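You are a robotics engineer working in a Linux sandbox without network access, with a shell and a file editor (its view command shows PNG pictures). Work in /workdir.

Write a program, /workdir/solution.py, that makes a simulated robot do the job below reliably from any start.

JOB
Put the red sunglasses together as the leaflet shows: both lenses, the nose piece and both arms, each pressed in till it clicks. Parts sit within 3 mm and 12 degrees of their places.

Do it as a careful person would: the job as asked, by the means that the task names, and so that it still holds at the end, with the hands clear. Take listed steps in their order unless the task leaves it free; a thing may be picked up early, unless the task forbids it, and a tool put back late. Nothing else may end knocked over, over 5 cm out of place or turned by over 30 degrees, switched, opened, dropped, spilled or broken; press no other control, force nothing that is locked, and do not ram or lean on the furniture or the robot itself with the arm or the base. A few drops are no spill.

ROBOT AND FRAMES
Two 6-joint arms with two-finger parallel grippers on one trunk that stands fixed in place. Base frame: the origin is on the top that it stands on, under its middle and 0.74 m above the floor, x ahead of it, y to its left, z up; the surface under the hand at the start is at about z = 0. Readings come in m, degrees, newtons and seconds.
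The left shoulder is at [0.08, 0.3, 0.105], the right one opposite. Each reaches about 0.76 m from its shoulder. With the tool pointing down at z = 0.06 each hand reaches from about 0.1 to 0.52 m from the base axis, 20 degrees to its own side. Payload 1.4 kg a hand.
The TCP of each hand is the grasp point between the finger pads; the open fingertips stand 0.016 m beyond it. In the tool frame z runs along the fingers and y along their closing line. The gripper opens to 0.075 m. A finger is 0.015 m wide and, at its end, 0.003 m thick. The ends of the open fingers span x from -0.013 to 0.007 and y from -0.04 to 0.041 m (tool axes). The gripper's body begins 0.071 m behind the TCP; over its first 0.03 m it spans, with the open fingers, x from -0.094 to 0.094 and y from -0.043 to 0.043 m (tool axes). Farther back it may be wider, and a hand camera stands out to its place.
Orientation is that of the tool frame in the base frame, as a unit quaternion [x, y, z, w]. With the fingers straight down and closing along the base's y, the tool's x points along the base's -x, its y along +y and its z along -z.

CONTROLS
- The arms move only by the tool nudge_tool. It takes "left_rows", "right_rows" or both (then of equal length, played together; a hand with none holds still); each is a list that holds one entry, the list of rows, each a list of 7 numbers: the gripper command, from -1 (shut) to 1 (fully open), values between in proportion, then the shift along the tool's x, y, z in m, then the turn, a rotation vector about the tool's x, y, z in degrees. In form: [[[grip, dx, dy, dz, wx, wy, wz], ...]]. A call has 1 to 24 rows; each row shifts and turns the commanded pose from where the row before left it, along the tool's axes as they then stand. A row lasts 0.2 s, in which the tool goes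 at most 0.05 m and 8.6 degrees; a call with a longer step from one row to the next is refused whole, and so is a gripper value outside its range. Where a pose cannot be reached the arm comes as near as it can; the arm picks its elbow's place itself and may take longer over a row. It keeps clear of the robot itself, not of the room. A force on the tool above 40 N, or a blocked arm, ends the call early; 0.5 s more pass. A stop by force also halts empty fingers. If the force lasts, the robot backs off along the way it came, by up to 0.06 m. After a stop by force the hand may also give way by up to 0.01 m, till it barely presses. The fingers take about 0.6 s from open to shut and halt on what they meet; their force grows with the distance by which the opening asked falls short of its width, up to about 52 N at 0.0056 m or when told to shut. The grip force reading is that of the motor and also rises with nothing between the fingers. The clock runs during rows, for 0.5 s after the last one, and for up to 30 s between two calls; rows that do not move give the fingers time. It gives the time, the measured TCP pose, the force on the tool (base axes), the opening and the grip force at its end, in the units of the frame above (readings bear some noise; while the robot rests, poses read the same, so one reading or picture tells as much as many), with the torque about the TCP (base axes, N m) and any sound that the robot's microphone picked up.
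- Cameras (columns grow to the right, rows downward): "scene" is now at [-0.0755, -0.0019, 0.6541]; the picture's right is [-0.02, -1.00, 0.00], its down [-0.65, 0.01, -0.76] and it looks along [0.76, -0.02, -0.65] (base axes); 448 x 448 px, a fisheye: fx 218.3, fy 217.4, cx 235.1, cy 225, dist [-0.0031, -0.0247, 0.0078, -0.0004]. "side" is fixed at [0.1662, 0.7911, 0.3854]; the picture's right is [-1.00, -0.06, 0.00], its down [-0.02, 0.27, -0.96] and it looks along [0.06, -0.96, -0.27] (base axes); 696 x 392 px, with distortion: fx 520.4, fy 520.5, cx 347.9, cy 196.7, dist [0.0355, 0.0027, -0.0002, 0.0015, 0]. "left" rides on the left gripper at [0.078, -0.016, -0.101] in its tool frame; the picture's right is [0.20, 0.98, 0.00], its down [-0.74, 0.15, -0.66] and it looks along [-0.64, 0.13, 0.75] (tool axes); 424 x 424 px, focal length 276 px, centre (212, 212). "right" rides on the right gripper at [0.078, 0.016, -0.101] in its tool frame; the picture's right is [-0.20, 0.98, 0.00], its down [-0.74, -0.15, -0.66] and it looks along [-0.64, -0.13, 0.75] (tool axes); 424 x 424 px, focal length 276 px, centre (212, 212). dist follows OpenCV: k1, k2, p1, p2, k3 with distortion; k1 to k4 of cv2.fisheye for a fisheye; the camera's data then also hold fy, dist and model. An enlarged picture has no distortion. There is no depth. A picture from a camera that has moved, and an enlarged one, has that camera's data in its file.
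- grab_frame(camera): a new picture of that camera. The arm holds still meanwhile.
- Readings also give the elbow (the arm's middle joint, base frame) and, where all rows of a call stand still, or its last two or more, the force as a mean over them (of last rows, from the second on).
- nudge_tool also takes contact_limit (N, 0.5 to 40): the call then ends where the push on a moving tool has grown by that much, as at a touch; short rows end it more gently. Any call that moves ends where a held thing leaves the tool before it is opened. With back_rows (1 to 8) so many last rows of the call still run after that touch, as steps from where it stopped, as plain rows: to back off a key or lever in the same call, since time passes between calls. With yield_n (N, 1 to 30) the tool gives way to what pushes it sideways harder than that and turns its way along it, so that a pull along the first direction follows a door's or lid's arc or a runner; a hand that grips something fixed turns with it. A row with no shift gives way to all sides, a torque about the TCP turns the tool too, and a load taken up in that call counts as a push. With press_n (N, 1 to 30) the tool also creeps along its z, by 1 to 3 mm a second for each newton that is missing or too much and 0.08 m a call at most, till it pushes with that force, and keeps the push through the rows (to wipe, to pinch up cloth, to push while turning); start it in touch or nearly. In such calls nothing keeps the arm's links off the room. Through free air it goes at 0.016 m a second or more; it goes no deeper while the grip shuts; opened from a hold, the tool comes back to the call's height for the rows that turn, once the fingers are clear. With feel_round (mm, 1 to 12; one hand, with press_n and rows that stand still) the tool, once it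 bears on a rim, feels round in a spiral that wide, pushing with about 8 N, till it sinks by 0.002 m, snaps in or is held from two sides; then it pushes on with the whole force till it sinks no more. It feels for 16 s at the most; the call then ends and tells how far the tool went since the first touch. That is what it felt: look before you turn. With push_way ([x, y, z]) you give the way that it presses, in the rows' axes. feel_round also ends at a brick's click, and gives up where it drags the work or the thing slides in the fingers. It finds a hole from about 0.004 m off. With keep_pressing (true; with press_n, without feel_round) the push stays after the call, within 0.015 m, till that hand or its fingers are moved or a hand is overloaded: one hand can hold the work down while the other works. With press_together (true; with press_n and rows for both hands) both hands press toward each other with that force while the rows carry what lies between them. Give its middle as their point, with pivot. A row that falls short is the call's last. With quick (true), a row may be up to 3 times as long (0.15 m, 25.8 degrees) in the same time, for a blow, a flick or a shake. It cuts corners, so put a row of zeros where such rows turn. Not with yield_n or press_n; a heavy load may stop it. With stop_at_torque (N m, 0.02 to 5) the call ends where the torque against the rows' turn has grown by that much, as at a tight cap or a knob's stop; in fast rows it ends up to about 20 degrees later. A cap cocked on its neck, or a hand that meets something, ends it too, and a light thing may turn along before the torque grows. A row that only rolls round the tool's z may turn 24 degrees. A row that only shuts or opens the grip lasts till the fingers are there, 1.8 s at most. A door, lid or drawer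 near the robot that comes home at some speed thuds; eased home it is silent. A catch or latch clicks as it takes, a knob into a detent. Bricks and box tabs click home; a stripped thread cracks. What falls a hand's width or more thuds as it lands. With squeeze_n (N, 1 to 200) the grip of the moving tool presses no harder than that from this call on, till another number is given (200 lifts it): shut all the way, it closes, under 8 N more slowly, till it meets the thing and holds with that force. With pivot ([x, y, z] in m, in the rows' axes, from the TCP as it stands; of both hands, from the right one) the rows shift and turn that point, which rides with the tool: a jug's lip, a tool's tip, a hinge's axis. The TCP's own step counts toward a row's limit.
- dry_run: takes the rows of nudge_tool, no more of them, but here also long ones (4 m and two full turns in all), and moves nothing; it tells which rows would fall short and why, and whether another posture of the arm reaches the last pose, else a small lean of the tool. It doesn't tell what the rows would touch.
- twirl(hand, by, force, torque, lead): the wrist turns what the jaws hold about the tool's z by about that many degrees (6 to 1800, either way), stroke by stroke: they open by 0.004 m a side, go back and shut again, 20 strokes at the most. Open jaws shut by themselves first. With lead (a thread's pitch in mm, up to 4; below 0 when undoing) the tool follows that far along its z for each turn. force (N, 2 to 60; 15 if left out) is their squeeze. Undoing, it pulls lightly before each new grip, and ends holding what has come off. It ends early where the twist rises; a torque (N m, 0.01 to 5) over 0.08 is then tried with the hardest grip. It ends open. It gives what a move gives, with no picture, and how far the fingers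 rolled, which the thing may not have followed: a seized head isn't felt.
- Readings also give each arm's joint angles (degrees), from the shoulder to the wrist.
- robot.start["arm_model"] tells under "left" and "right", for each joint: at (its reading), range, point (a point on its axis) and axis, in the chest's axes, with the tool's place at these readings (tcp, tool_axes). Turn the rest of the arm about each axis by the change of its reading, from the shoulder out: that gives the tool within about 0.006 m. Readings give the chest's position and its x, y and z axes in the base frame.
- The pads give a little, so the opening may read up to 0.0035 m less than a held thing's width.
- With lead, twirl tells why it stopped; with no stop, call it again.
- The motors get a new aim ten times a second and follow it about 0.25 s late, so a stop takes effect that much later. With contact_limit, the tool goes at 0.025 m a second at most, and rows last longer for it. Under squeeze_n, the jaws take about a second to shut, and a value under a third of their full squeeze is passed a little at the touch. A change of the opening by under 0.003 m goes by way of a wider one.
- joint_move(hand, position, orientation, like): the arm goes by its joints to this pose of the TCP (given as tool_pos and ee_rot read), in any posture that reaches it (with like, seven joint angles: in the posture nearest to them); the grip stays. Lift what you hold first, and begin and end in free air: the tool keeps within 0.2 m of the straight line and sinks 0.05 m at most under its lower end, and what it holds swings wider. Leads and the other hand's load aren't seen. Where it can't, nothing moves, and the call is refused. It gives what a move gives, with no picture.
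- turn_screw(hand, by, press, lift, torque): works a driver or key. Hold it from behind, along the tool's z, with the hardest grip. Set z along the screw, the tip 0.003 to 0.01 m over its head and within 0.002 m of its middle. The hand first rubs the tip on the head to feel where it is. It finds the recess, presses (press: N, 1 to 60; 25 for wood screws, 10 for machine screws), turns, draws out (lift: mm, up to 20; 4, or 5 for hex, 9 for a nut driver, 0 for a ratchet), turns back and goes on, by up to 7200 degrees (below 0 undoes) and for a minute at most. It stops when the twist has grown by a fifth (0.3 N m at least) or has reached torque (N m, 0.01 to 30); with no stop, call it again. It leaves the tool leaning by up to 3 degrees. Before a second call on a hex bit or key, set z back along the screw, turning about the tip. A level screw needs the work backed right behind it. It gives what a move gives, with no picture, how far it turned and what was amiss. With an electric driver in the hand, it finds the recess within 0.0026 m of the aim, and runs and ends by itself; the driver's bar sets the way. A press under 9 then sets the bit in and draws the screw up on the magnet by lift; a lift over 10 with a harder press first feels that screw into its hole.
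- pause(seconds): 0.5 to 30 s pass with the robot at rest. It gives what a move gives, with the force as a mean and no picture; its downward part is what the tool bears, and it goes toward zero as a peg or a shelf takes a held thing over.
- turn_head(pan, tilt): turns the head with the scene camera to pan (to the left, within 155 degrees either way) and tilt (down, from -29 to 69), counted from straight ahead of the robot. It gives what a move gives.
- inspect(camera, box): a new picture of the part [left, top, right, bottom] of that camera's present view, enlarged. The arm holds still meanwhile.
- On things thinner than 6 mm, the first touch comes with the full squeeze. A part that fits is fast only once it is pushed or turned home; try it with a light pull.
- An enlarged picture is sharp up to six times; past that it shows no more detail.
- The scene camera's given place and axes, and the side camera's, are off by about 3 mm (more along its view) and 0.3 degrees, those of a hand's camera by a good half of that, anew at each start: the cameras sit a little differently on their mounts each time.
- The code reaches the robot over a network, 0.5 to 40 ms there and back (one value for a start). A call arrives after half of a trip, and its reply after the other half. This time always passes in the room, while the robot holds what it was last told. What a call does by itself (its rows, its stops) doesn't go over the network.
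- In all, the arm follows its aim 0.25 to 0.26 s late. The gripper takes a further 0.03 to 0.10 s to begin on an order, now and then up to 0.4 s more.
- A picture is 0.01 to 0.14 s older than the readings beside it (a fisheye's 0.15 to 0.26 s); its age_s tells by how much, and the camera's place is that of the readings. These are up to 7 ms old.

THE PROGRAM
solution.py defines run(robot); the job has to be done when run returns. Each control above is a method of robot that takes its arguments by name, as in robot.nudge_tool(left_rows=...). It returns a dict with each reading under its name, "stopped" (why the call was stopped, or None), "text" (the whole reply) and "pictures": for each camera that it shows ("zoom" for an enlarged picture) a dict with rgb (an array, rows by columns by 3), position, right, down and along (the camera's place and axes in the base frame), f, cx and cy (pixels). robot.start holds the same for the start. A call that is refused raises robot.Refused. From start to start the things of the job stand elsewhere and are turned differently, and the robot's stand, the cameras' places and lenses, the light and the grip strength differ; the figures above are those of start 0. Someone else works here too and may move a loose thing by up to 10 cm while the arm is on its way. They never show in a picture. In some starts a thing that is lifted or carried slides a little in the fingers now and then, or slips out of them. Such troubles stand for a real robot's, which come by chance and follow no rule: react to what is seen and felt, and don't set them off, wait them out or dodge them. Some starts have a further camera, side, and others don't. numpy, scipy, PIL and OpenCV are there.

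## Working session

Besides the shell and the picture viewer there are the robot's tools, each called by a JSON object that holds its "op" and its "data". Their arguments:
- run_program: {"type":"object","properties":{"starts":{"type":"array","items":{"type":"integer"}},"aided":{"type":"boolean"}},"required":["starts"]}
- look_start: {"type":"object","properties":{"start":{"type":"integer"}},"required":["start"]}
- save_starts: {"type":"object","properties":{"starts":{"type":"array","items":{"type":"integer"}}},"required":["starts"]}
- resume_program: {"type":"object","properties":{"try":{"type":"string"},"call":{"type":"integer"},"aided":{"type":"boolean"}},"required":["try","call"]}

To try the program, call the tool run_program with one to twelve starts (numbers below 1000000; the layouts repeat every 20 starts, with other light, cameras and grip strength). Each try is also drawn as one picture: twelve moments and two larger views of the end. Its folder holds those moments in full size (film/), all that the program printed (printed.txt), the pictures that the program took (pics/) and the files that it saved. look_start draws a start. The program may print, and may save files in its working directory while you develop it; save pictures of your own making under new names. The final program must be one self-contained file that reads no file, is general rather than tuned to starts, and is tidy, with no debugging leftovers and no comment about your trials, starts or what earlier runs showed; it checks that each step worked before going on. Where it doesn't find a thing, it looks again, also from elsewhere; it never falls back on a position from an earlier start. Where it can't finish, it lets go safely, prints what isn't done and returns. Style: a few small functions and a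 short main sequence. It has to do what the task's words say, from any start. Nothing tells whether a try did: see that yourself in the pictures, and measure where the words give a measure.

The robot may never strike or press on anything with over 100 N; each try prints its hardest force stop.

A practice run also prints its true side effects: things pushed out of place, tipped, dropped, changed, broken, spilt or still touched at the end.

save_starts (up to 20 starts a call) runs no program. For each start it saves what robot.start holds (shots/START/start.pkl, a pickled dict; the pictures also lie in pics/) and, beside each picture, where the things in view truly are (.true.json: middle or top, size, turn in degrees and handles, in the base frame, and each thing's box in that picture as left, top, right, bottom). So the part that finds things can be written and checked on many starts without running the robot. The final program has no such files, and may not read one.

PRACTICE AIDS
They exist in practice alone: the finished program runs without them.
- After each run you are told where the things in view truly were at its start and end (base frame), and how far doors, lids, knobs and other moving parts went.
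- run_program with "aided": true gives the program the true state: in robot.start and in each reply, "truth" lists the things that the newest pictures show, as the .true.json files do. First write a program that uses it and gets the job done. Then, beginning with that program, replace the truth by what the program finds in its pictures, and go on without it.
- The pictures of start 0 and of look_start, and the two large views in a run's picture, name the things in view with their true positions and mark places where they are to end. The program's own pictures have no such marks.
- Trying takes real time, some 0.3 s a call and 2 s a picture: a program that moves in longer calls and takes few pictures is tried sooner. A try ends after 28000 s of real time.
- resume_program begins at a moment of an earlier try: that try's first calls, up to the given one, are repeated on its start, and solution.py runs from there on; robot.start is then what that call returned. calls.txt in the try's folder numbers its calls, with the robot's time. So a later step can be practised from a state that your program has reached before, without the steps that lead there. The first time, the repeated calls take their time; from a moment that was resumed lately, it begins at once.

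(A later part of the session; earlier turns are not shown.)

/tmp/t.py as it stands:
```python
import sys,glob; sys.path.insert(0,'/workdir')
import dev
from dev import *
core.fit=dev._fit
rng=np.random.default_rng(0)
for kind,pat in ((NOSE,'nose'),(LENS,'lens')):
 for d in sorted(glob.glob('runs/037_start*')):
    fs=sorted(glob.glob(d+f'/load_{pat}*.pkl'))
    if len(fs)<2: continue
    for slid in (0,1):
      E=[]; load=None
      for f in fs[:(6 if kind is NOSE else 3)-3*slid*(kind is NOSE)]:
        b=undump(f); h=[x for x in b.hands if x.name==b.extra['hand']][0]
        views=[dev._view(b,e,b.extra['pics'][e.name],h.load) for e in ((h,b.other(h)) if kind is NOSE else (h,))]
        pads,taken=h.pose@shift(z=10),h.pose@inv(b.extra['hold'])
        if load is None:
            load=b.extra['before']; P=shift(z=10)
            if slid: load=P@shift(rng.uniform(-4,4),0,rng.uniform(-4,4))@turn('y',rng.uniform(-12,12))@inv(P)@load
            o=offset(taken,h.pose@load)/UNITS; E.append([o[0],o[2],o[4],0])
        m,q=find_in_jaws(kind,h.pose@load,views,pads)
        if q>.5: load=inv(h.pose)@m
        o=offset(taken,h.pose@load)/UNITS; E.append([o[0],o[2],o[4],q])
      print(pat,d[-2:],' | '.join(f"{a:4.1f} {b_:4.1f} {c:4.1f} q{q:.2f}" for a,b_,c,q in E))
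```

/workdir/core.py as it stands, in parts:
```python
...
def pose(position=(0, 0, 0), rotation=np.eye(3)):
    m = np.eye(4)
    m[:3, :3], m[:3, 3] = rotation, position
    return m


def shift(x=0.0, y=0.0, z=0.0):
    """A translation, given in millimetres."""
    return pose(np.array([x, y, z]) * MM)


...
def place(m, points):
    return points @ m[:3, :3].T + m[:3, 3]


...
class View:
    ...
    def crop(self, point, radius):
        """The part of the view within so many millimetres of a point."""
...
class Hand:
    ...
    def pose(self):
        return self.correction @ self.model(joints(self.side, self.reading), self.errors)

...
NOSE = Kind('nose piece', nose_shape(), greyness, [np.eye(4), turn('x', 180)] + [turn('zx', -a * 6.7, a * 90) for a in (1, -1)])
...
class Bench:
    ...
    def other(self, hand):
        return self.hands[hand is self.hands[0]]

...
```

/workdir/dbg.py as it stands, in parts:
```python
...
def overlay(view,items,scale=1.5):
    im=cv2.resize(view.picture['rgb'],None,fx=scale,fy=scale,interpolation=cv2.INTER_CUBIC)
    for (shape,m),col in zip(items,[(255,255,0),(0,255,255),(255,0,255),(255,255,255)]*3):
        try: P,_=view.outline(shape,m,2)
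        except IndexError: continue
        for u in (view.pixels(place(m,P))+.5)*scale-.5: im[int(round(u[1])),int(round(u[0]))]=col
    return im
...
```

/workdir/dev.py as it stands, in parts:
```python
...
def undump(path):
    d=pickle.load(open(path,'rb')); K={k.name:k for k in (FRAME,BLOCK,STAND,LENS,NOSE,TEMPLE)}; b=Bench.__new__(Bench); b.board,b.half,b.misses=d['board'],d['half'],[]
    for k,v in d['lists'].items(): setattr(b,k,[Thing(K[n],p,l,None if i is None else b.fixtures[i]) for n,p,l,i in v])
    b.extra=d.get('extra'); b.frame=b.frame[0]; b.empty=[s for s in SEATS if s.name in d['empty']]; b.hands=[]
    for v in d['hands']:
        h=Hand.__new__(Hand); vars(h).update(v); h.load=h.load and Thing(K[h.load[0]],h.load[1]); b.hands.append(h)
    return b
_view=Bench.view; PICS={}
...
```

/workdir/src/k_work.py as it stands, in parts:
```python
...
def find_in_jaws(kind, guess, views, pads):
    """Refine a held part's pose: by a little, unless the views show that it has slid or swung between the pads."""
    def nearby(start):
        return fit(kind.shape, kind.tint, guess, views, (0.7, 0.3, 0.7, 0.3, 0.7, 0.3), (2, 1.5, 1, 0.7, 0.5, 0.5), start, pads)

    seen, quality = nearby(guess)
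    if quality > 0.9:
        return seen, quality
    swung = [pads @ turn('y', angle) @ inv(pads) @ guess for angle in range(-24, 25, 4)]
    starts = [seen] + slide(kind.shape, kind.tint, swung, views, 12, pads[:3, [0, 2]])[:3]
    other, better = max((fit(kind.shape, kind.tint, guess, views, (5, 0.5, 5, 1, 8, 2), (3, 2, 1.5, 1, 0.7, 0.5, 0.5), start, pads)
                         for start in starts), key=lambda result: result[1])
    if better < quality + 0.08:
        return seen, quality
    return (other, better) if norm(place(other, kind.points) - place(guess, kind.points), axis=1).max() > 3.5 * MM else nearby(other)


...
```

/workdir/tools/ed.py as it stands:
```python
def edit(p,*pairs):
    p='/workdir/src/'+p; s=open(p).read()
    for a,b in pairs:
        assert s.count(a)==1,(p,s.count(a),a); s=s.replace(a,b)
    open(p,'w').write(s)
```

```bash
cd /workdir && cat > /tmp/e.py <<'EOF'
import sys; sys.path.insert(0,'tools')
from ed import edit
edit('k_work.py',("(0.7, 0.3, 0.7, 0.3, 0.7, 0.3), (2, 1.5, 1, 0.7, 0.5, 0.5), start","(0.7, 0.3, 0.7, 0.3, 0.7, 0.3), (2, 1.5, 1.2, 1, 1), start"),("(5, 0.5, 5, 1, 8, 2), (3, 2, 1.5, 1, 0.7, 0.5, 0.5), start","(5, 0.5, 5, 1, 8, 2), (3, 2, 1.5, 1.2, 1, 1), start"))
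EOF
python3 /tmp/e.py && sh tools/build.sh && python3 /tmp/t.py | head -24; cat > /tmp/t2.py <<'EOF'
import sys,glob; sys.path.insert(0,'/workdir')
import dev
from dev import *
core.fit=dev._fit
ims=[]
for s,i in ((62,0),(68,0),(68,2),(64,0)):
    f=sorted(glob.glob(f'runs/037_start{s}/load_nose*.pkl'))[i]
    b=undump(f); h=[x for x in b.hands if x.name==b.extra['hand']][0]
    views=[dev._view(b,e,b.extra['pics'][e.name],h.load) for e in (h,b.other(h))]
    m,q=find_in_jaws(NOSE,h.pose@b.extra['before'],views,h.pose@shift(z=10)); col=[]
    for v in views:
        v=v.crop(place(m,NOSE.middle),20); v.picture['rgb']=np.clip(v.picture['rgb']*1.6,0,255).astype(np.uint8); col.append(cv2.resize(overlay(v,[(NOSE.shape,m)],4),(380,380),interpolation=cv2.INTER_AREA))
    ims.append(np.vstack(col))
cv2.imwrite('/tmp/m.png',np.hstack(ims)[...,::-1])
EOF
python3 /tmp/t2.py
```

```text
nose 61  1.5  0.4 -0.2 q0.00 |  0.9  1.2  0.2 q0.57 |  0.8  1.9  0.4 q0.76 |  0.7  1.8  0.5 q0.69 |  0.6  1.6  0.7 q0.77 |  0.2  1.8  0.8 q0.76 |  0.2  1.8  0.8 q0.75
nose 61  2.2  2.7 -11.2 q0.00 |  0.2  2.2 -1.7 q0.76 |  0.7  2.4 -1.5 q0.67 |  1.0  2.3 -1.4 q0.69
nose 62  0.1 -0.6  0.1 q0.00 |  0.1 -0.6  0.1 q0.40 |  0.2  0.2  0.3 q0.66 |  0.3  0.7  0.4 q0.79 |  0.3  0.8  0.6 q0.80
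nose 62  2.1 -3.0 10.0 q0.00 |  2.1 -3.0 10.0 q0.45 | -0.2  0.4  3.0 q0.79 |  0.0  0.3  3.0 q0.82
nose 64  0.2 -0.2  0.1 q0.00 |  0.5 -0.4  0.1 q0.54 | -1.0  1.6  4.1 q0.85 | -1.1  1.1  3.9 q0.69
nose 64 -0.8 -2.0  1.1 q0.00 | -0.6  0.5  8.1 q0.69 | -1.3  0.6  7.9 q0.65 | -1.3  0.1  7.7 q0.56
nose 68  1.1  0.1 -0.2 q0.00 |  1.1  1.1 -0.0 q0.64 |  0.6  0.9  0.1 q0.51 |  0.6  0.9  0.1 q0.37
nose 68 -0.3 -2.0 -12.1 q0.00 |  3.3  2.0 -3.2 q0.74 |  3.3  2.0 -3.2 q0.49 |  3.3  2.0 -3.2 q0.43
nose 69 -0.6  0.3  0.1 q0.00 | -0.9  0.9  0.3 q0.82 | -1.4  0.9  0.4 q0.72 | -1.6  0.9  0.5 q0.65 | -1.7  0.7  0.6 q0.72 | -1.6  0.8  0.7 q0.75 | -1.7  0.8  0.8 q0.63
nose 69 -4.4  4.1  5.6 q0.00 | -1.0  0.9  0.5 q0.84 | -1.5  0.8  0.7 q0.73 | -1.7  0.8  0.7 q0.64
nose 72  0.6 -0.2 -0.0 q0.00 |  0.8  0.5  0.1 q0.62 |  1.4  0.3  0.4 q0.79 |  1.3  0.3  0.5 q0.68 |  1.2  0.2  0.6 q0.80 |  1.3  0.3  0.7 q0.80 |  1.4  0.3  0.9 q0.79
nose 72  3.0 -3.1  1.0 q0.00 |  2.9  0.4  1.5 q0.78 |  1.6  0.1  1.7 q0.79 |  1.3  0.0  1.8 q0.68
nose 75  0.5 -1.1 -0.1 q0.00 |  1.4 -0.6 -0.0 q0.69 |  1.0 -0.6  0.1 q0.68 |  0.5 -0.5  0.3 q0.70 |  0.6 -0.7  0.4 q0.68
nose 75  4.3 -0.2 -11.4 q0.00 |  1.4 -0.5  0.2 q0.79 |  0.9 -0.6  0.4 q0.67 |  0.6 -0.6  0.6 q0.70
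lens 61 -0.3 -0.7  0.0 q0.00 | -0.1 -0.7 -0.0 q0.94 |  0.0 -0.7  0.0 q0.79 |  0.1 -0.7  0.0 q0.81
lens 61 -0.3 -2.1  0.0 q0.00 | -0.1 -0.4 -0.1 q0.97 | -0.1 -0.5 -0.1 q0.80 |  0.1 -0.5 -0.0 q0.82
lens 62  0.1 -0.7  0.1 q0.00 |  0.1 -0.5  0.1 q0.86 |  0.3 -0.4  0.1 q0.83 | -0.0  0.3 -0.7 q0.66
lens 62  0.1  0.4  0.1 q0.00 |  0.1 -0.4 -0.1 q0.86 |  0.2 -0.3 -0.0 q0.81 |  0.1  0.3 -0.6 q0.67
lens 63 -0.9  1.0 -0.0 q0.00 | -0.5  1.0 -0.0 q0.72 | -0.1  1.3 -0.0 q0.90 |  0.1  1.3  0.0 q0.91
lens 63 -0.9 -0.6 -0.0 q0.00 | -0.3  1.9  0.1 q0.90 | -0.2  2.1  0.1 q0.90 | -0.1  2.0  0.2 q0.90
lens 64  1.1 -0.2 -0.3 q0.00 |  0.7 -0.1 -0.3 q0.69 |  0.4 -0.1 -0.2 q0.78 |  0.3 -0.1 -0.2 q0.79
lens 64  1.1  0.9 -0.3 q0.00 |  0.5 -1.8  0.2 q0.90 |  0.4 -1.5  0.2 q0.87 |  0.4 -1.4  0.2 q0.84
lens 65  0.6  0.0 -0.0 q0.00 |  0.3  0.1 -0.0 q0.87 |  0.2  0.1 -0.0 q0.82 |  0.1 -0.3 -0.0 q0.86
lens 65  0.6 -0.1 -0.0 q0.00 |  0.5 -0.2  0.0 q0.63 |  0.4 -0.3  0.0 q0.60 |  0.4 -2.2 -0.1 q0.90
```

View /tmp/m.png

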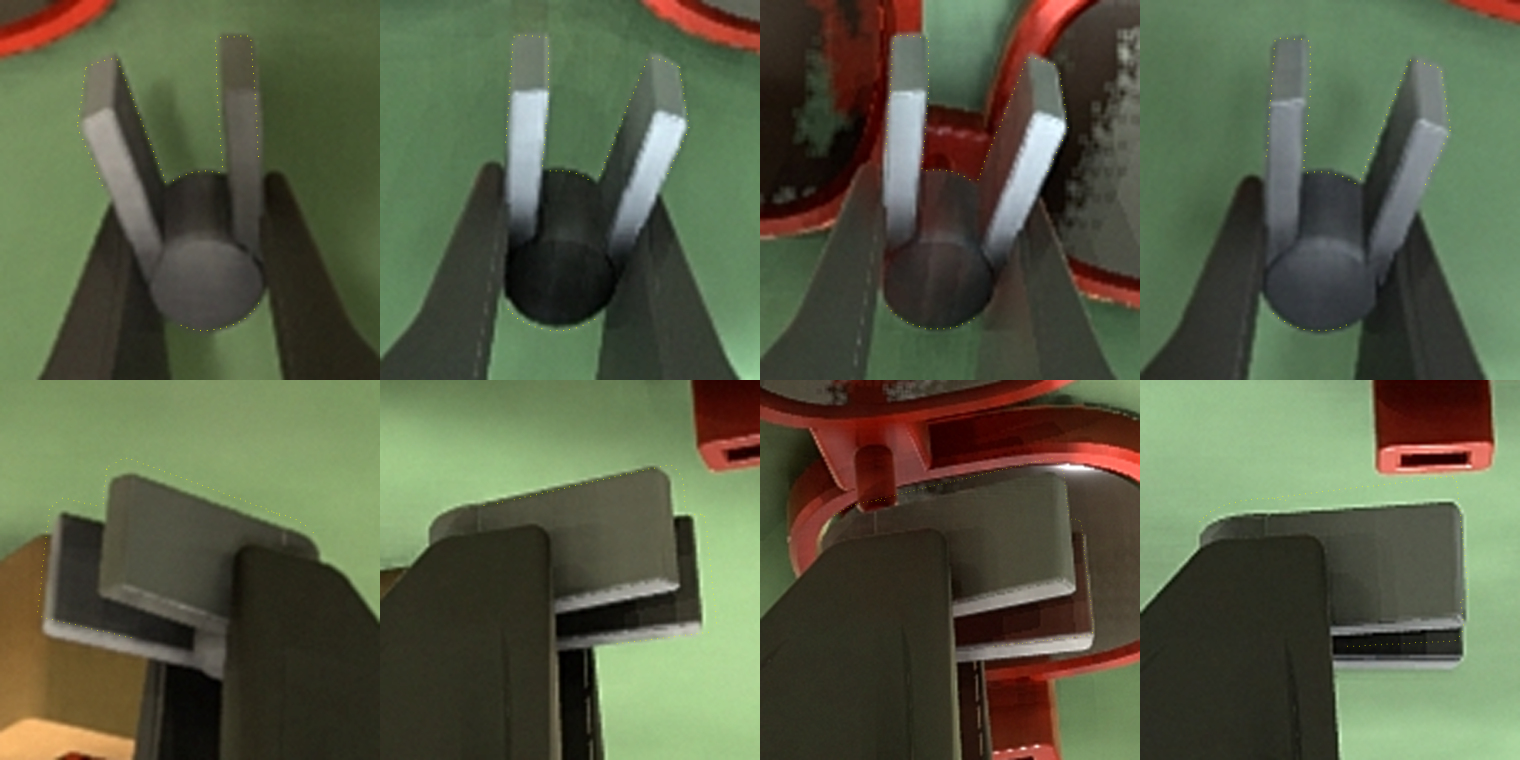

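```bash
cd /workdir && wc -l src/*.py && cat src/a_head.py src/b_shapes.py
```

```text
   82 src/a_head.py
   74 src/b_shapes.py
  215 src/c_sight.py
   28 src/d_kin.py
  220 src/e_hand.py
   57 src/f_route.py
  150 src/g_things.py
   82 src/h_survey.py
  128 src/i_bench.py
  106 src/j_plan.py
  325 src/k_work.py
 1467 total
"""Assemble the sunglasses: both lenses, the nose piece, then both arms.

Poses are 4 x 4 matrices in the base frame, in metres. Parts are located by fitting their outlines to
pictures; a hand's reading is corrected by what its own camera shows.
"""
import itertools
from collections import namedtuple
from contextlib import suppress

import cv2
import numpy as np
from numpy.linalg import inv, norm
from scipy.ndimage import map_coordinates
from scipy.sparse.csgraph import dijkstra
from scipy.spatial import ConvexHull, KDTree
from scipy.spatial.transform import Rotation

MM = 0.001
UNITS = np.repeat([MM, np.pi / 180], 3)
BOARD_TOP = 8 * MM


class Trouble(Exception):
    """A step did not come out as intended."""


# ---------------------------------------------------------------- poses

def pose(position=(0, 0, 0), rotation=np.eye(3)):
    m = np.eye(4)
    m[:3, :3], m[:3, 3] = rotation, position
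    return m


def shift(x=0.0, y=0.0, z=0.0):
    """A translation, given in millimetres."""
    return pose(np.array([x, y, z]) * MM)


def turn(axes, *degrees):
    return pose(rotation=Rotation.from_euler(axes, degrees if degrees[1:] else degrees[0], degrees=True).as_matrix())


def twist(step):
    return pose(step[:3], Rotation.from_rotvec(step[3:]).as_matrix())


def offset(a, b):
    """The shift and rotation vector that lead from pose a to pose b, in the axes of a."""
    m = inv(a) @ b
    return np.r_[m[:3, 3], Rotation.from_matrix(m[:3, :3]).as_rotvec()]


def apart(a, b):
    """Distance in millimetres and angle in degrees between two poses."""
    step = offset(a, b)
    return norm(step[:3]) / MM, np.degrees(norm(step[3:]))


def between(a, b, mm, degrees):
    """Evenly spaced poses from a (left out) to b."""
    distance, angle = apart(a, b)
    count = int(max(distance / mm, angle / degrees)) + 1
    step = offset(a, b)
    return [a @ twist(step * (i + 1) / count) for i in range(count)]


def place(m, points):
    return points @ m[:3, :3].T + m[:3, 3]


def raised(tool, mm):
    """The tool's pose drawn back upward, as steeply as can be without either finger moving sideways."""
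    way = np.cross(tool[:3, 1], np.cross([0, 0, 1], tool[:3, 1]))
    return shift(*mm * way / norm(way)) @ tool


def heading(m):
    return np.degrees(np.arctan2(m[1, 0], m[0, 0]))


DOWN = turn('y', 180)


# ---------------------------------------------------------------- shapes (given in millimetres)

def oval(a, b, power=2, count=24):
    angle = np.arange(count) * 2 * np.pi / count
    c, s = np.cos(angle), np.sin(angle)
    return np.c_[a * c, b * s] / (abs(c) ** power + abs(s) ** power)[:, None] ** (1 / power)


def oblong(x0, x1, y0, y1, radius=0.4):
    angle = np.radians([0, 45, 90])
    corner = np.c_[abs(x1 - x0) / 2 + radius * (np.cos(angle) - 1), abs(y1 - y0) / 2 + radius * (np.sin(angle) - 1)]
    return np.r_[corner, (corner * [-1, 1])[::-1], -corner, (corner * [1, -1])[::-1]] + [(x0 + x1) / 2, (y0 + y1) / 2]


def solid(sections, at=np.eye(4)):
    """A closed surface through the (outline, height) sections, as a grid of points."""
    grid = np.array([np.c_[outline, np.full(len(outline), z)] for outline, z in sections]) * MM
    caps = np.broadcast_to(grid.mean(1, keepdims=True), grid.shape)
    return place(at, np.r_[caps[:1], grid, caps[-1:]])


def corners(shape):
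    return np.concatenate([grid.reshape(-1, 3) for grid in shape])


def moved(shape, m):
    return [place(m, grid) for grid in shape]


def frame_shape():
    """Lying on its front, the brow toward +x; the rims count as filled."""
    rim = [(0.85, 0), (0, 0.85), (0, 5), (0.85, 5.85)]
    socket = [(oblong(-7.5 + d, 7.5 - d, -5.15 + d, 5.15 - d, 1.9), z) for d, z in ((0, 0), (0, 14.5), (0.5, 15))]
    shape = [solid([(oblong(2.65, 13.15, -9, 9), z) for z in (0, 5.85)]),
             solid([(oval(r, r, count=12), z) for r, z in ((2.1, 5), (2.1, 11.5), (1.4, 12.5))], shift(8))]
    for side in (-1, 1):
        shape.append(solid([(oval(24 - d, 30 - d, 3, 48), z) for d, z in rim], shift(y=34.4 * side)))
        shape.append(solid(socket, shift(7.9, 68.3 * side)))
    return shape


def nose_shape():
    """Standing on its hole, the wings toward -x."""
    head = solid([(oval(r, r), z) for r, z in ((5.35, 0), (6.17, 0.7), (6.17, 13.15), (5.35, 14))])
    wing = [(oblong(-20.1 + d, -d, -1.8 + d, 1.8 - d), z) for d, z in ((0.3, 0.4), (0, 0.8), (0, 12.5), (0.3, 12.9))]
    return [head] + [solid(wing, shift(-1, 4.65 * side) @ turn('z', -6.7 * side)) for side in (-1, 1)]


def finger_shape(width, whole=False):
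    """Both fingers in the tool frame, at this opening in millimetres."""
    sections = [(-32.4, 6.5, 0.8, 7.85, -14), (-20.1, 6.2, 0, 5.45, 0), (-8, 7, 0, 2.2, 14.8), (-7, 5.8, 0, 1.9, 16)]
    sections = [(-90, 8, 1, 24, -60), (-65, 8, 1, 22, -45)] * whole + sections
    half = width / 2 + 0.6
    return [solid([(oblong(x0, x1, side * (half + y0), side * (half + y1)), z) for x0, x1, y0, y1, z in sections])
            for side in (-1, 1)]


def lens_shape():
    return [solid([(oval(19.5 - d, 25.5 - d, 3, 48), z) for d, z in ((5, 0), (0, 3.2), (0, 3.6))])]


def temple_shape(foot=0, top=136):
    """An arm standing on its tenon, the tip bent toward -x: the stretch between two heights."""
    sections = np.array([(0, 0, 3.5, 1.4), (0.5, 0, 3.87, 1.8), (10.1, 0, 3.87, 1.8), (10.11, 0, 6.4, 2.5), (10.5, 0, 6.67, 2.83),
                         (46, 0, 5.16, 2.85), (85, 0, 3.9, 2.85), (107, -3.5, 4, 2.85), (136, -17.7, 3.5, 2.85)])
    heights = np.unique(np.clip(sections[:, 0], foot, top))
    middle, wide, thick = (np.interp(heights, sections[:, 0], column) for column in sections.T[1:])
    return [solid([(oblong(x - a, x + a, -b, b, 0.5), z) for z, x, a, b in zip(heights, middle, wide, thick)])]


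def block_shape():
    return [solid([(oblong(-20, 20, -14, 14, 2.5), z) for z in (0, 30)])]
```

```bash
cd /workdir && cat src/k_work.py
```

```text
# ---------------------------------------------------------------- looking with the hands

def go_and_watch(bench, hand, points, margin=18, across=None):
    hand.learn()
    room = bench.room(hand)
    room.balls = np.r_[room.balls, balls_on(points, np.eye(4))]
    for tool in viewpoints(hand, room, thinned(points, 12), margin, across)[:6]:
        with suppress(Trouble):
            route = plan_route(hand, tool, room, margin)
            break
    else:
        raise Trouble(f'no place for the {hand.name} hand to look from')
    follow(hand, route)


def sight_frame(bench, hand, reach, also=np.empty((0, 3))):
    """Correct a hand's pose by the frame, which may show up to reach millimetres off. Returns the picture."""
    frame = bench.frame
    picture = hand.look(np.r_[frame.points, also], reach)
    for reach in sorted({reach, 4}, reverse=True):
        view, lean = bench.view(hand, picture, frame), 0.6 + reach / 25
        start = slide(frame.shape, redness, [frame.pose], [view], reach)[0]
        seen, quality = fit(frame.shape, redness, frame.pose, [view], (reach, reach, reach, lean, lean, 3), (5, 3, 2, 1.2, 0.7, 0.5), start)
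        if quality < 0.55:
            raise Trouble('the frame is not where it was')
        hand.correct(frame.pose @ inv(seen), frame.middle, turned=True)
    return picture


def sight_thing(bench, hand, thing, reach):
    """Correct a hand's position by a thing that shows up to reach millimetres off, and the thing's attitude.

    Returns whether it showed."""
    thing = thing.block or thing
    view = bench.view(hand, hand.look(thing.points, reach + 3), thing)
    start = slide(thing.shape, thing.kind.tint, [thing.pose], [view], reach)[0]
    seen, quality = fit(thing.shape, thing.kind.tint, thing.pose, [view], (reach, reach, reach, thing.lean, thing.lean, 8), start=start)
    if quality > 0.6:
        error = pose(thing.middle - place(seen, thing.kind.middle))
        hand.correct(error, thing.middle)
        thing.pose = error @ (right_way_round(view, seen) if thing.kind is NOSE else seen)
    return quality > 0.6


def sight_load(bench, hand, reach):
    """Measure where the load is in relation to the frame. Returns whether it showed well enough.

    A lens is large enough for one camera to tell its distance; for the other parts the free hand watches from the side."""
    kind = hand.load.kind
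    lookers = [hand] if kind is LENS else [hand, bench.other(hand)]
    pictures = [sight_frame(bench, each, reach, lower_part(carried(hand))) for each in lookers]
    views = [bench.view(each, picture, hand.load) for each, picture in zip(lookers, pictures)]
    seen, quality = find_in_jaws(kind, carried(hand).pose, views, hand.pose @ shift(z=10))
    if quality > 0.5:
        hand.load.pose = inv(hand.pose) @ seen
    return quality > 0.5


def find_in_jaws(kind, guess, views, pads):
    """Refine a held part's pose: by a little, unless the views show that it has slid or swung between the pads."""
    def nearby(start):
        return fit(kind.shape, kind.tint, guess, views, (0.7, 0.3, 0.7, 0.3, 0.7, 0.3), (2, 1.5, 1.2, 1, 1), start, pads)

    seen, quality = nearby(guess)
    if quality > 0.9:
        return seen, quality
    swung = [pads @ turn('y', angle) @ inv(pads) @ guess for angle in range(-24, 25, 4)]
    starts = [seen] + slide(kind.shape, kind.tint, swung, views, 12, pads[:3, [0, 2]])[:3]
    other, better = max((fit(kind.shape, kind.tint, guess, views, (5, 0.5, 5, 1, 8, 2), (3, 2, 1.5, 1.2, 1, 1), start, pads)
                         for start in starts), key=lambda result: result[1])
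    if better < quality + 0.08:
        return seen, quality
    return (other, better) if norm(place(other, kind.points) - place(guess, kind.points), axis=1).max() > 3.5 * MM else nearby(other)


def lower_part(thing):
    points = thing.points
    return points[points[:, 2] < points[:, 2].min() + 55 * MM]


def look_closely(bench, hand, points):
    """Add to the loose parts those that the hand's camera shows round the points."""
    if norm(points.mean(0) - bench.frame.middle) < 0.1:
        sight_frame(bench, hand, 15)
    bench.gather(bench.view(hand, hand.look(points, 20)), close=True)


def search(bench, kind):
    """Look with the hands for parts that the head is not sure of: at the doubtful places first, then all over the board."""
    patches = [place(bench.board @ shift(x, y), brick(-55, 55, -55, 55, 0, 0)) for y in (0, 130, -130, 260, -260) for x in (80, -60, -200)]
    done = []
    while bench.missing(kind):
        hint = next((thing for thing in bench.hints if thing.kind is kind and not near(thing.middle, done, 25)), None)
        if not (hint or patches):
            raise Trouble(f'no {kind.name} is to be seen')
        points = hint.points if hint else patches.pop(0)
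        hand, eye = bench.hands[int(points[:, 1].mean() < 0)], None
        for each in bench.hands:
            if each is not hand or each.grip < 1:
                park(bench, each)
        for _ in range(2 if hint else 1):
            with suppress(Trouble):
                if bench.missing(kind):
                    go_and_watch(bench, hand, points, across=eye)
                    eye = hand.camera[:3, 3]
                    look_closely(bench, hand, points)
        done += [hint] * bool(hint)


# ---------------------------------------------------------------- the steps

def park(bench, hand):
    travel(hand, hand.model(hand.home, hand.errors), bench.room(hand))
    if not hand.load and hand.grip < 1:
        hand.jaws(75)


def hover(bench, thing, how):
    """Bring the hand over a part. Returns whether it lies as was thought."""
    hand, expected = how.hand, thing.pose
    above = raised(aim(bench, thing.as_gripped @ turn('z', how.skew), how.grip)[0], 25)
    park(bench, bench.other(hand))
    hand.jaws(how.grip.opening)
    if bench.room(hand, skip=[thing]).gap(above) < 12:
        go_and_watch(bench, hand, thing.points)
        sight_thing(bench, hand, thing, 14)
    travel(hand, above, bench.room(hand))
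    if sight_thing(bench, hand, thing, 14):
        return apart(expected, thing.pose)[1] < 6
    bench.loose.remove(thing)
    look_closely(bench, hand, thing.points)
    if bench.missing(thing.kind):
        raise Trouble(f'the {thing.kind.name} is not where it was')
    return False


def take(bench, thing, how):
    """Pick up the part under the hand and lift it clear."""
    kind, hand, grip, skew = thing.kind, how.hand, how.grip, turn('z', how.skew)
    for height in (12, 3, 0):
        hand.settle(raised(aim(bench, thing.as_gripped @ skew, grip)[0], height), 5)
        if not sight_thing(bench, hand, thing, 4):
            raise Trouble(f'the {kind.name} is not where it was')
    hand.settle(aim(bench, thing.as_gripped @ skew, grip)[0], 5)
    hand.jaws(0, squeeze_n=SQUEEZE[kind])
    if abs(hand.width - grip.width) > 2.5:
        bench.misses.append((grip, how.skew))
        raise Trouble(f'the {kind.name} was not caught')
    bench.loose.remove(thing)
    hand.load, hand.hold, hand.origin = Thing(kind, inv(hand.pose) @ thing.as_gripped @ skew), grip, thing
    hand.rise(LIFT[kind])


def let_go(hand):
    """Open the jaws and rise from the part."""
    hand.load = None
    hand.jaws(hand.hold.width + 9)
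    hand.rise(22)
    hand.jaws(hand.hold.opening)


def set_down(bench, hand, there):
    """Put the load down so that it becomes this thing."""
    tool = there.pose @ hand.hold.roll @ inv(hand.load.pose)
    travel(hand, shift(z=LIFT[there.kind]) @ tool, bench.room(hand))
    if there.block and not sight_thing(bench, hand, there, 12):
        raise Trouble('the block is not to be seen')
    hand.settle(shift(z=BLOCK_DEPTH + 3 if there.block else 10) @ tool, 4)
    hand.press(3)
    bench.loose.append(there)
    let_go(hand)


def come_down(hand, tool):
    """Go to a nearby pose from above, and always from the same side, so that the joints' play is taken up alike."""
    sideways = np.cross([0, 0, 1], tool[:3, 3] - [0.06, 0.3 * hand.side, 0])
    path = [shift(*sideways / norm(sideways) * aside) @ shift(z=up) @ tool for aside, up in ((0, 5), (4, 8), (2, 6), (0, 4), (0, 2), (0, 0))]
    hand.trace(between(hand.pose, path[0], 5, 3) + path[1:])


def line_up(bench, hand, seat):
    """Measure the load well over its seat, then bring it just short of it."""
    goal = target = bench.frame.pose @ seat.pose @ shift(z=seat.entry + 1.5)
    if not sight_load(bench, hand, 15):
        raise Trouble(f'the {seat.name} is not to be seen in the hand')
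    for attempt in range(12):
        come_down(hand, target @ inv(hand.load.pose))
        sight_load(bench, hand, 4)
        error = offset(goal, carried(hand).pose) / UNITS
        if norm(error[:2]) < seat.play * (0.45 + 0.05 * attempt) and abs(error[2]) < 1.4 and norm(error[3:]) < 2:
            return
        target = goal @ shift(*error[:3] * (0.4 if norm(error[:3]) < 2.5 else 0))
    raise Trouble(f'the {seat.name} could not be lined up')


def clicks(hand, force):
    hand.press(force)
    return 'snap' in hand.heard or 'click' in hand.heard


def plug_in(bench, hand, seat):
    """Press a nose piece or an arm home while holding it."""
    goal = bench.frame.pose @ seat.pose
    go_and_watch(bench, bench.other(hand), lower_part(Thing(seat.kind, goal @ shift(z=seat.entry))), across=hand.camera[:3, 3])
    for _ in range(4):
        line_up(bench, hand, seat)
        hand.move(shift(z=-4) @ hand.pose, 1.01)
        for force in (5, 8, 12, 16):
            if clicks(hand, force):
                return
            sight_load(bench, hand, 4)
            if offset(goal, carried(hand).pose)[2] / MM > seat.entry - 2:
                break
        hand.rise(seat.entry)
        hand.move(goal @ shift(*seat.clear) @ inv(hand.load.pose), 4)
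    raise Trouble(f'the {seat.name} does not go in')


def lay_in(bench, hand, seat):
    """Lay a lens in its rim."""
    line_up(bench, hand, seat)
    hand.move(shift(z=-1.5) @ hand.pose, 1)
    let_go(hand)


def press_lens(bench, hand, seat):
    """Press the lens that lies in a rim home with the shut fingers."""
    above = min((bench.frame.pose @ seat.pose @ shift(z=22) @ grip.pose for grip in GRIPS[LENS][:2]), key=lambda tool: abs(hand.angles(tool)[5]))
    hand.jaws(0)
    travel(hand, above, bench.room(hand))
    sight_frame(bench, hand, 10)
    hand.settle(shift(z=-12) @ above, 5, within=1)
    if not any(clicks(hand, force) for force in (5, 8, 12)):
        bench.misses.append(seat)
        raise Trouble(f'the {seat.name} does not go in')


def fetch(bench, seat):
    """Get a part for this seat into a hand, in a grip that lets it be fitted. Returns the hand."""
    goal = bench.frame.pose @ seat.pose
    for _ in range(8):
        search(bench, seat.kind)
        thing = min((thing for thing in bench.loose if thing.kind is seat.kind), key=lambda thing: norm(thing.middle - goal[:3, 3]))
        if seat.kind is LENS and near(goal[:3, 3], [thing], 4) and bench.misses[-1:] != [seat]:
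            bench.loose.remove(thing)
            return bench.hands[int(goal[1, 3] < bench.frame.middle[1])]
        how = plan(bench, thing, seat)
        if hover(bench, thing, how):
            take(bench, thing, how)
            if how.stop is None:
                return how.hand
            set_down(bench, how.hand, Thing(seat.kind, how.stop))
            if thing.pose[2, 2] < 0.5 and seat.kind is NOSE:
                bench.hints = [bench.loose.pop()]
    raise Trouble(f'the {seat.name} could not be turned round')


def fit_part(bench, seat):
    hand = next((hand for hand in bench.hands if hand.load), None) or fetch(bench, seat)
    goal, hand.heard = bench.frame.pose @ seat.pose, ''
    park(bench, bench.other(hand))
    if hand.load:
        travel(hand, goal @ shift(*seat.clear) @ inv(hand.load.pose), bench.room(hand))
        sight_frame(bench, hand, 20)
        (lay_in if seat.kind is LENS else plug_in)(bench, hand, seat)
    if seat.kind is LENS:
        press_lens(bench, hand, seat)
    bench.seated.append(Thing(seat.kind, goal))
    bench.empty.remove(seat)
    if hand.load:
        let_go(hand)
    else:
        hand.rise(25)


def back_off(bench):
    """Rise from the work and clear the head's view."""
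    for hand in bench.hands:
        if not hand.load and hand.grip == -1 and hand.width > 1:
            hand.jaws(hand.width + 9)
        if bench.room(hand).free(hand.pose) < 12:
            hand.rise(22)
    for hand in sorted(bench.hands, key=lambda hand: apart(hand.pose, hand.model(hand.home, hand.errors))[0]):
        park(bench, hand)


def get_bearings(bench):
    """Find everything, and let each hand learn by the frame where it truly is."""
    if bench.frame:
        back_off(bench)
    bench.survey()
    for hand in (hand for hand in bench.hands if not hand.errors.any()):
        park(bench, bench.other(hand))
        hand.find_mount()
        go_and_watch(bench, hand, bench.frame.points, 30)
        sight_frame(bench, hand, 40)
        hand.learn()


def finish(bench):
    """Put back what is still held, and take the hands away."""
    for hand in bench.hands:
        with suppress(Trouble):
            if hand.load:
                back_off(bench)
                set_down(bench, hand, hand.origin)
    with suppress(Trouble):
        if bench.frame:
            back_off(bench)


def run(robot):
    bench = Bench(robot)
    for _ in range(10):
        try:
            get_bearings(bench)
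            while bench.empty:
                fit_part(bench, bench.empty[0])
            break
        except Trouble as trouble:
            print(f'Setback: {trouble}.')
    finish(bench)
    print('Not fitted: ' + ', '.join(seat.name for seat in bench.empty) if bench.empty else 'All five parts have clicked in.')
```

```bash
cd /workdir && cat src/j_plan.py src/i_bench.py
```

```text
# ---------------------------------------------------------------- planning

LIFT = {LENS: 25, NOSE: 25, TEMPLE: 37}
Plan = namedtuple('Plan', 'hand grip skew stop')


def aim(bench, at, grip):
    """The tool's pose for this grip on a part at this pose, and by how many millimetres the ground keeps it higher."""
    tool = at @ grip.pose
    tips = place(tool, np.concatenate([brick(-7.5, 7.5, -half, half, 16, 16) for half in (grip.width / 2, grip.opening / 2 + 3)]))
    higher = max(0, (bench.ground(tips) - tips[:, 2]).max() / MM)
    return raised(tool, higher), higher


def ways(bench, at, grips, skip, lift, leaving=False):
    """The hands and grips that can take or leave a part at this pose, each with a mark for its clearance."""
    marks, grips = {}, [grip for grip in grips if (at @ (grip.roll if leaving else np.eye(4)) @ grip.pose)[2, 2] < -0.4]
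    for hand, opening in itertools.product(bench.hands, {grip.opening for grip in grips}):
        room = bench.room(hand, opening, skip)
        for grip in (grip for grip in grips if grip.opening == opening):
            tool, higher = aim(bench, at @ grip.roll if leaving else at, grip)
            tools = [raised(tool, lift * share) for share in (0, 0.5, 1)]
            if higher < grip.give and room.height(tool) > -1 and all(hand.reaches(tool, 3) for tool in tools):
                gap = min(map(room.gap, tools))
                if gap > 2:
                    marks[hand, grip] = -60 / min(gap, 20) - 4 * higher - 30 * norm(at[:2, 3] - [0.06, 0.3 * hand.side])
    return marks


def free_spots(bench, thing):
    """Poses in which to set a part down, on a clear patch of the board to either side of the frame."""
    others = np.concatenate([other.points for other in bench.things() if other is not thing])[::5, :2]

    def appeal(spot):
        return min(norm(others - spot[:2, 3], axis=1).min() / MM, thing.kind.radius + 50) - 0.15 * apart(spot, bench.frame.pose)[0]

    patches = [max((bench.board @ shift(x, y * side) for x in range(-120, 121, 20) for y in range(20, 241, 20)), key=appeal)
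               for side in (1, -1)]
    rests = thing.kind.rests[:1 if thing.pose[2, 2] > 0.5 else None]
    return [patch @ turn('z', yaw) @ rest for rest in rests for patch in patches for yaw in range(0, 360, 30)]


def first_grips(bench, thing):
    """The ways to take a part as it lies, as (mark, hand and grip, skew)."""
    grips, takes = GRIPS[thing.kind], []
    level = thing.kind is LENS or (thing.pose[2, 2] > 0 and not thing.leans)
    for skew in {skew for grip in grips for skew in grip.skews if level or not skew}:
        at, some = thing.as_gripped @ turn('z', skew), [grip for grip in grips if skew in grip.skews]
        for way, mark in ways(bench, at, some, [thing], LIFT[thing.kind]).items():
            price = way[1].price + 25 * abs(np.sin(np.radians(skew))) + 30 * bench.misses.count((way[1], skew))
            if span(place(thing.pose, corners(thing.kind.shape)), aim(bench, at, way[1])[0]) > way[1].width - 2 or thing.kind is not LENS:
                takes.append((mark - price, way, skew))
    return takes


def plan(bench, thing, seat):
    """How to take a part for its seat; stop is where to set it down first, if no one grip will do."""
    kind, grips, takes, stops = thing.kind, GRIPS[thing.kind], first_grips(bench, thing), None
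    low = [thing, bench.frame] + [other for other in bench.seated if other.kind is NOSE]
    finals = ways(bench, bench.frame.pose @ seat.pose @ shift(z=seat.entry), [grip for grip in grips if grip.final], low, seat.clear[2])
    onward = {way: (mark, None) for way, mark in finals.items()}
    for _ in range(5 if takes else 0):
        options = [(mark + onward[way][0], Plan(*way, skew, onward[way][1])) for mark, way, skew in takes if way in onward]
        if options and (stops or not (kind is LENS and thing.leans)):
            return max(options, key=lambda option: option[0])[1]
        stops = stops or [(spot, *(ways(bench, spot, grips, [thing], LIFT[kind], leaving) for leaving in (True, False)))
                          for spot in free_spots(bench, thing)]
        onward = farther_back(onward, stops)
    raise Trouble(f'no way to take the {seat.name}')


def farther_back(onward, stops):
    """The grips that lead on to these by one more stop on the board."""
    more = {}
    for spot, leaves, takes in stops:
        rest = [takes[way] + onward[way][0] - way[1].price for way in takes if way in onward]
        for way, mark in leaves.items() if rest else []:
            if way not in more or mark + max(rest) > more[way][0]:
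                more[way] = mark + max(rest), spot
    return more


def viewpoints(hand, room, points, margin, across=None):
    """Poses that give the hand's camera the points in plain sight, the best first; across: a camera to differ from."""
    target, options = points.mean(0), []
    balls = room.balls[(room.balls[:, 2] > target[2] + 8 * MM) & (norm(room.balls[:, None, :3] - points, axis=2).min(1) > 6 * MM)]
    line = -hand.mount[:3, 3] / norm(hand.mount[:3, 3])
    for bearing, tilt, distance, drop in itertools.product(range(0, 360, 15), (-25, -10, 10), (80, 130, 190, 260, 320), (0, 40)):
        tool = pose(target) @ turn('yz', tilt, bearing) @ DOWN @ shift(*-distance * line) @ shift(z=drop)
        if hand.reaches(tool, 5) and room.free(tool) > margin:
            eye = (tool @ hand.mount)[:3, 3]
            mark = in_sight(eye, points, balls) - distance / 1500 - apart(hand.pose, tool)[0] / 2000
            if across is not None:
                mark += norm(np.cross(eye - target, across - target)) / norm(eye - target) / norm(across - target)
            options.append((mark, tool))
    return [tool for _, tool in sorted(options, key=lambda option: -option[0])]


def in_sight(eye, points, balls):
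    """The share of the points that no ball hides from the eye."""
    rays, towards = points - eye, balls[:, :3] - eye
    along = np.clip(towards @ rays.T / (rays ** 2).sum(1), 0, 1)
    misses = norm(towards[:, None] - along[..., None] * rays, axis=2) - balls[:, 3:]
    return np.mean(misses.min(0, initial=1) > 2 * MM)


class Bench:
    """What is known of the work area: the board, the frame, the loose parts and the seats that they belong in."""

    def __init__(self, robot):
        self.robot, self.hands = robot, [Hand(robot, 'left'), Hand(robot, 'right')]
        self.board = self.half = self.frame = None
        self.fixtures, self.loose, self.hints, self.seated, self.empty = [], [], [], [], list(SEATS)
        self.misses = []

    def things(self):
        """Everything that rests on the bench."""
        return [self.frame] * (self.frame is not None) + self.seated + self.fixtures + self.loose

    def other(self, hand):
        return self.hands[hand is self.hands[0]]

    def floor(self, points, margin=4):
        """The height to stay above: the board, the bare table round it, and room for unknown things farther out."""
        beyond = abs(place(inv(self.board), points)[..., :2]) - self.half
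        outside = np.where((beyond[..., 1] > 0.07) | (points[..., 0] < -0.02), 0.06, 0)
        return np.where(beyond.max(-1) < margin * MM, BOARD_TOP, outside)

    def ground(self, points, margin=1.5, rims=RIM_HEIGHT):
        """The floor with the frame's rims on it."""
        return self.floor(points, 2.5 * margin) + rims * MM * in_rims(place(inv(self.frame.pose), points), margin)

    def bedded(self, view, kind, m):
        """This pose, moved along the line of sight till the thing rests on the ground, unless it seems to lie on something else."""
        points, drops = place(m, kind.points), np.arange(-10, 7, 0.5)
        ray = points.mean(0) - view.camera[:3, 3]
        steps = drops[:, None] * MM * ray / abs(ray[2])
        gaps = [(points + step)[:, 2] - self.ground(points + step, -1.5, 4.5) for step in steps]
        return pose(steps[np.argmin(np.minimum(abs(np.min(gaps, 1)) / MM, 1.5) + 0.1 * abs(drops))]) @ m

    def furniture(self):
        """Balls round the head's post and the leaflet, which leans away behind the board."""
        post = [balls_on(np.insert(oval(r, r, count=24), 2, z, 1) * MM, np.eye(4), 9)
                for r, z in ((47, 10), (47, 24), (47, 38), (43, 58), (32, 76), (28, 96))]
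        leaflet = np.array([(25 + 0.6 * z, y, z) for y in range(-320, 321, 20) for z in range(0, 270, 20)]) * MM
        return [*post, rod((0, 0, 0.1), (-0.15, 0, 0.45), 24), balls_on(leaflet, self.board @ pose((self.half[0], 0, 0)), 12)]

    def room(self, hand, width=None, skip=()):
        """The room round a hand as it is now or, given a width, round the empty hand with the other one gone."""
        skip = [*skip, *(thing for thing in self.seated if thing.kind is LENS)]
        balls = self.furniture() + [thing.balls for thing in self.things() if thing not in skip]
        if width is not None:
            return Room(hand.side, width, np.concatenate(balls), self.ground)
        other = self.other(hand)
        balls += [other.balls()] + ([carried(other).balls] if other.load else [])
        return Room(hand.side, hand.width, np.concatenate(balls), self.ground, hand.load and place(hand.load.pose, corners(hand.load.shape)))

    def view(self, hand, picture, target=None):
        """A hand's picture, with the hands and whatever may be confused with the target masked out."""
        view = View(picture, hand.camera, hand.gain)
        for each in self.hands:
            each.mask_in(view, own=each is hand)
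        loads = [carried(each) for each in self.hands if each.load and each.load is not target]
        target = next((carried(each) for each in self.hands if target and each.load is target), target)
        for thing in self.things() + loads if target else []:
            nearer = thing.kind in (BLOCK, TEMPLE) and view.depth(thing.middle) < view.depth(target.middle)
            if thing is not target and (nearer or thing.kind in LOOKALIKES[target.kind] or thing.block is target):
                view.hide(thing.shape, thing.pose, 1.0)
        return view

    def survey(self):
        """Find everything afresh in the head's view."""
        self.robot.turn_head(pan=0, tilt=62)
        view = overview(self.robot)
        if self.board is None:
            self.board, self.half = find_board(view)
        for hand in self.hands:
            hand.mask_in(view, arm=True)
        view.hide_hull(self.furniture()[2][:, :3] * [1.25, 1.25, 1])
        view.hide_hull(self.furniture()[0][:, :3] * [1.25, 1.25, 0])
        frames = self.find(view, FRAME, 1, enough=0.55)
        if not frames:
            raise Trouble('the frame is not to be seen')
        for thing in self.seated:
            thing.pose = frames[0].pose @ inv(self.frame.pose) @ thing.pose
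        self.frame, self.loose, self.hints = frames[0], [], []
        if not self.fixtures:
            self.fixtures = self.find(view, BLOCK, 2)
            self.fixtures += [Thing(STAND, lens.pose) for lens in self.find(view, LENS, 2, height=STAND_HEIGHT)]
        self.gather(view)
        for thing in list(self.loose):
            if not thing.block and (thing.lies_on(self.frame) or np.ptp(self.floor(thing.points, 2))):
                self.loose.remove(thing)
                self.hints.insert(0, thing)

    def gather(self, view, close=False):
        """Add the loose parts that the view shows."""
        standing = [standing_arm(view, block) for block in self.fixtures if block.kind is BLOCK]
        self.loose += [arm for arm in standing if arm and not near(arm.middle, self.loose)][:self.missing(TEMPLE)]
        for kind in (LENS, NOSE, TEMPLE):
            for thing in self.things():
                if thing.kind is not STAND and (thing.kind is not FRAME or kind is TEMPLE):
                    view.hide(thing.shape, thing.pose, 1.5)
            self.loose += self.find(view, kind, self.missing(kind), close)

    def missing(self, kind):
        known = self.loose + [hand.load for hand in self.hands if hand.load]
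        return sum(seat.kind is kind for seat in self.empty) - sum(thing.kind is kind for thing in known)

    def find(self, view, kind, count, close=False, height=0, enough=0.75):
        """Up to so many things of this kind, the most convincing first. Doubtful places are kept as hints."""
        results, stands = [], [thing for thing in self.fixtures if thing.kind is STAND and kind is LENS]
        for spot in blobs(view, kind, BOARD_TOP + kind.rests[0][2, 3] + 8 * MM) if count > 0 else []:
            level = float(self.floor(spot, -kind.radius * close)) + (STAND_HEIGHT if near(spot, stands) else height) * MM
            if level < 0.05 and place(inv(self.board), spot)[0] < self.half[0] + 15 * MM:
                m, quality = recognise(view, kind, spot, level, close)
                m, quality = self.bedded(view, kind, m) if close else m, quality * view.share(place(m, kind.points))
                results += [(quality, Thing(kind, m, 1 + close))] if quality > 0.4 else []
        found = []
        for quality, thing in sorted(results, key=lambda result: -result[0]):
            if len(found) < count and not near(thing.middle, found, 20):
                (found if quality > enough else self.hints).append(thing)
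        return found


def near(point, things, mm=12):
    return [thing for thing in things if norm((thing.middle - point)[:2]) < mm * MM]


def carried(hand):
    """The hand's load, at its pose in the base frame."""
    return Thing(hand.load.kind, hand.pose @ hand.load.pose)
```

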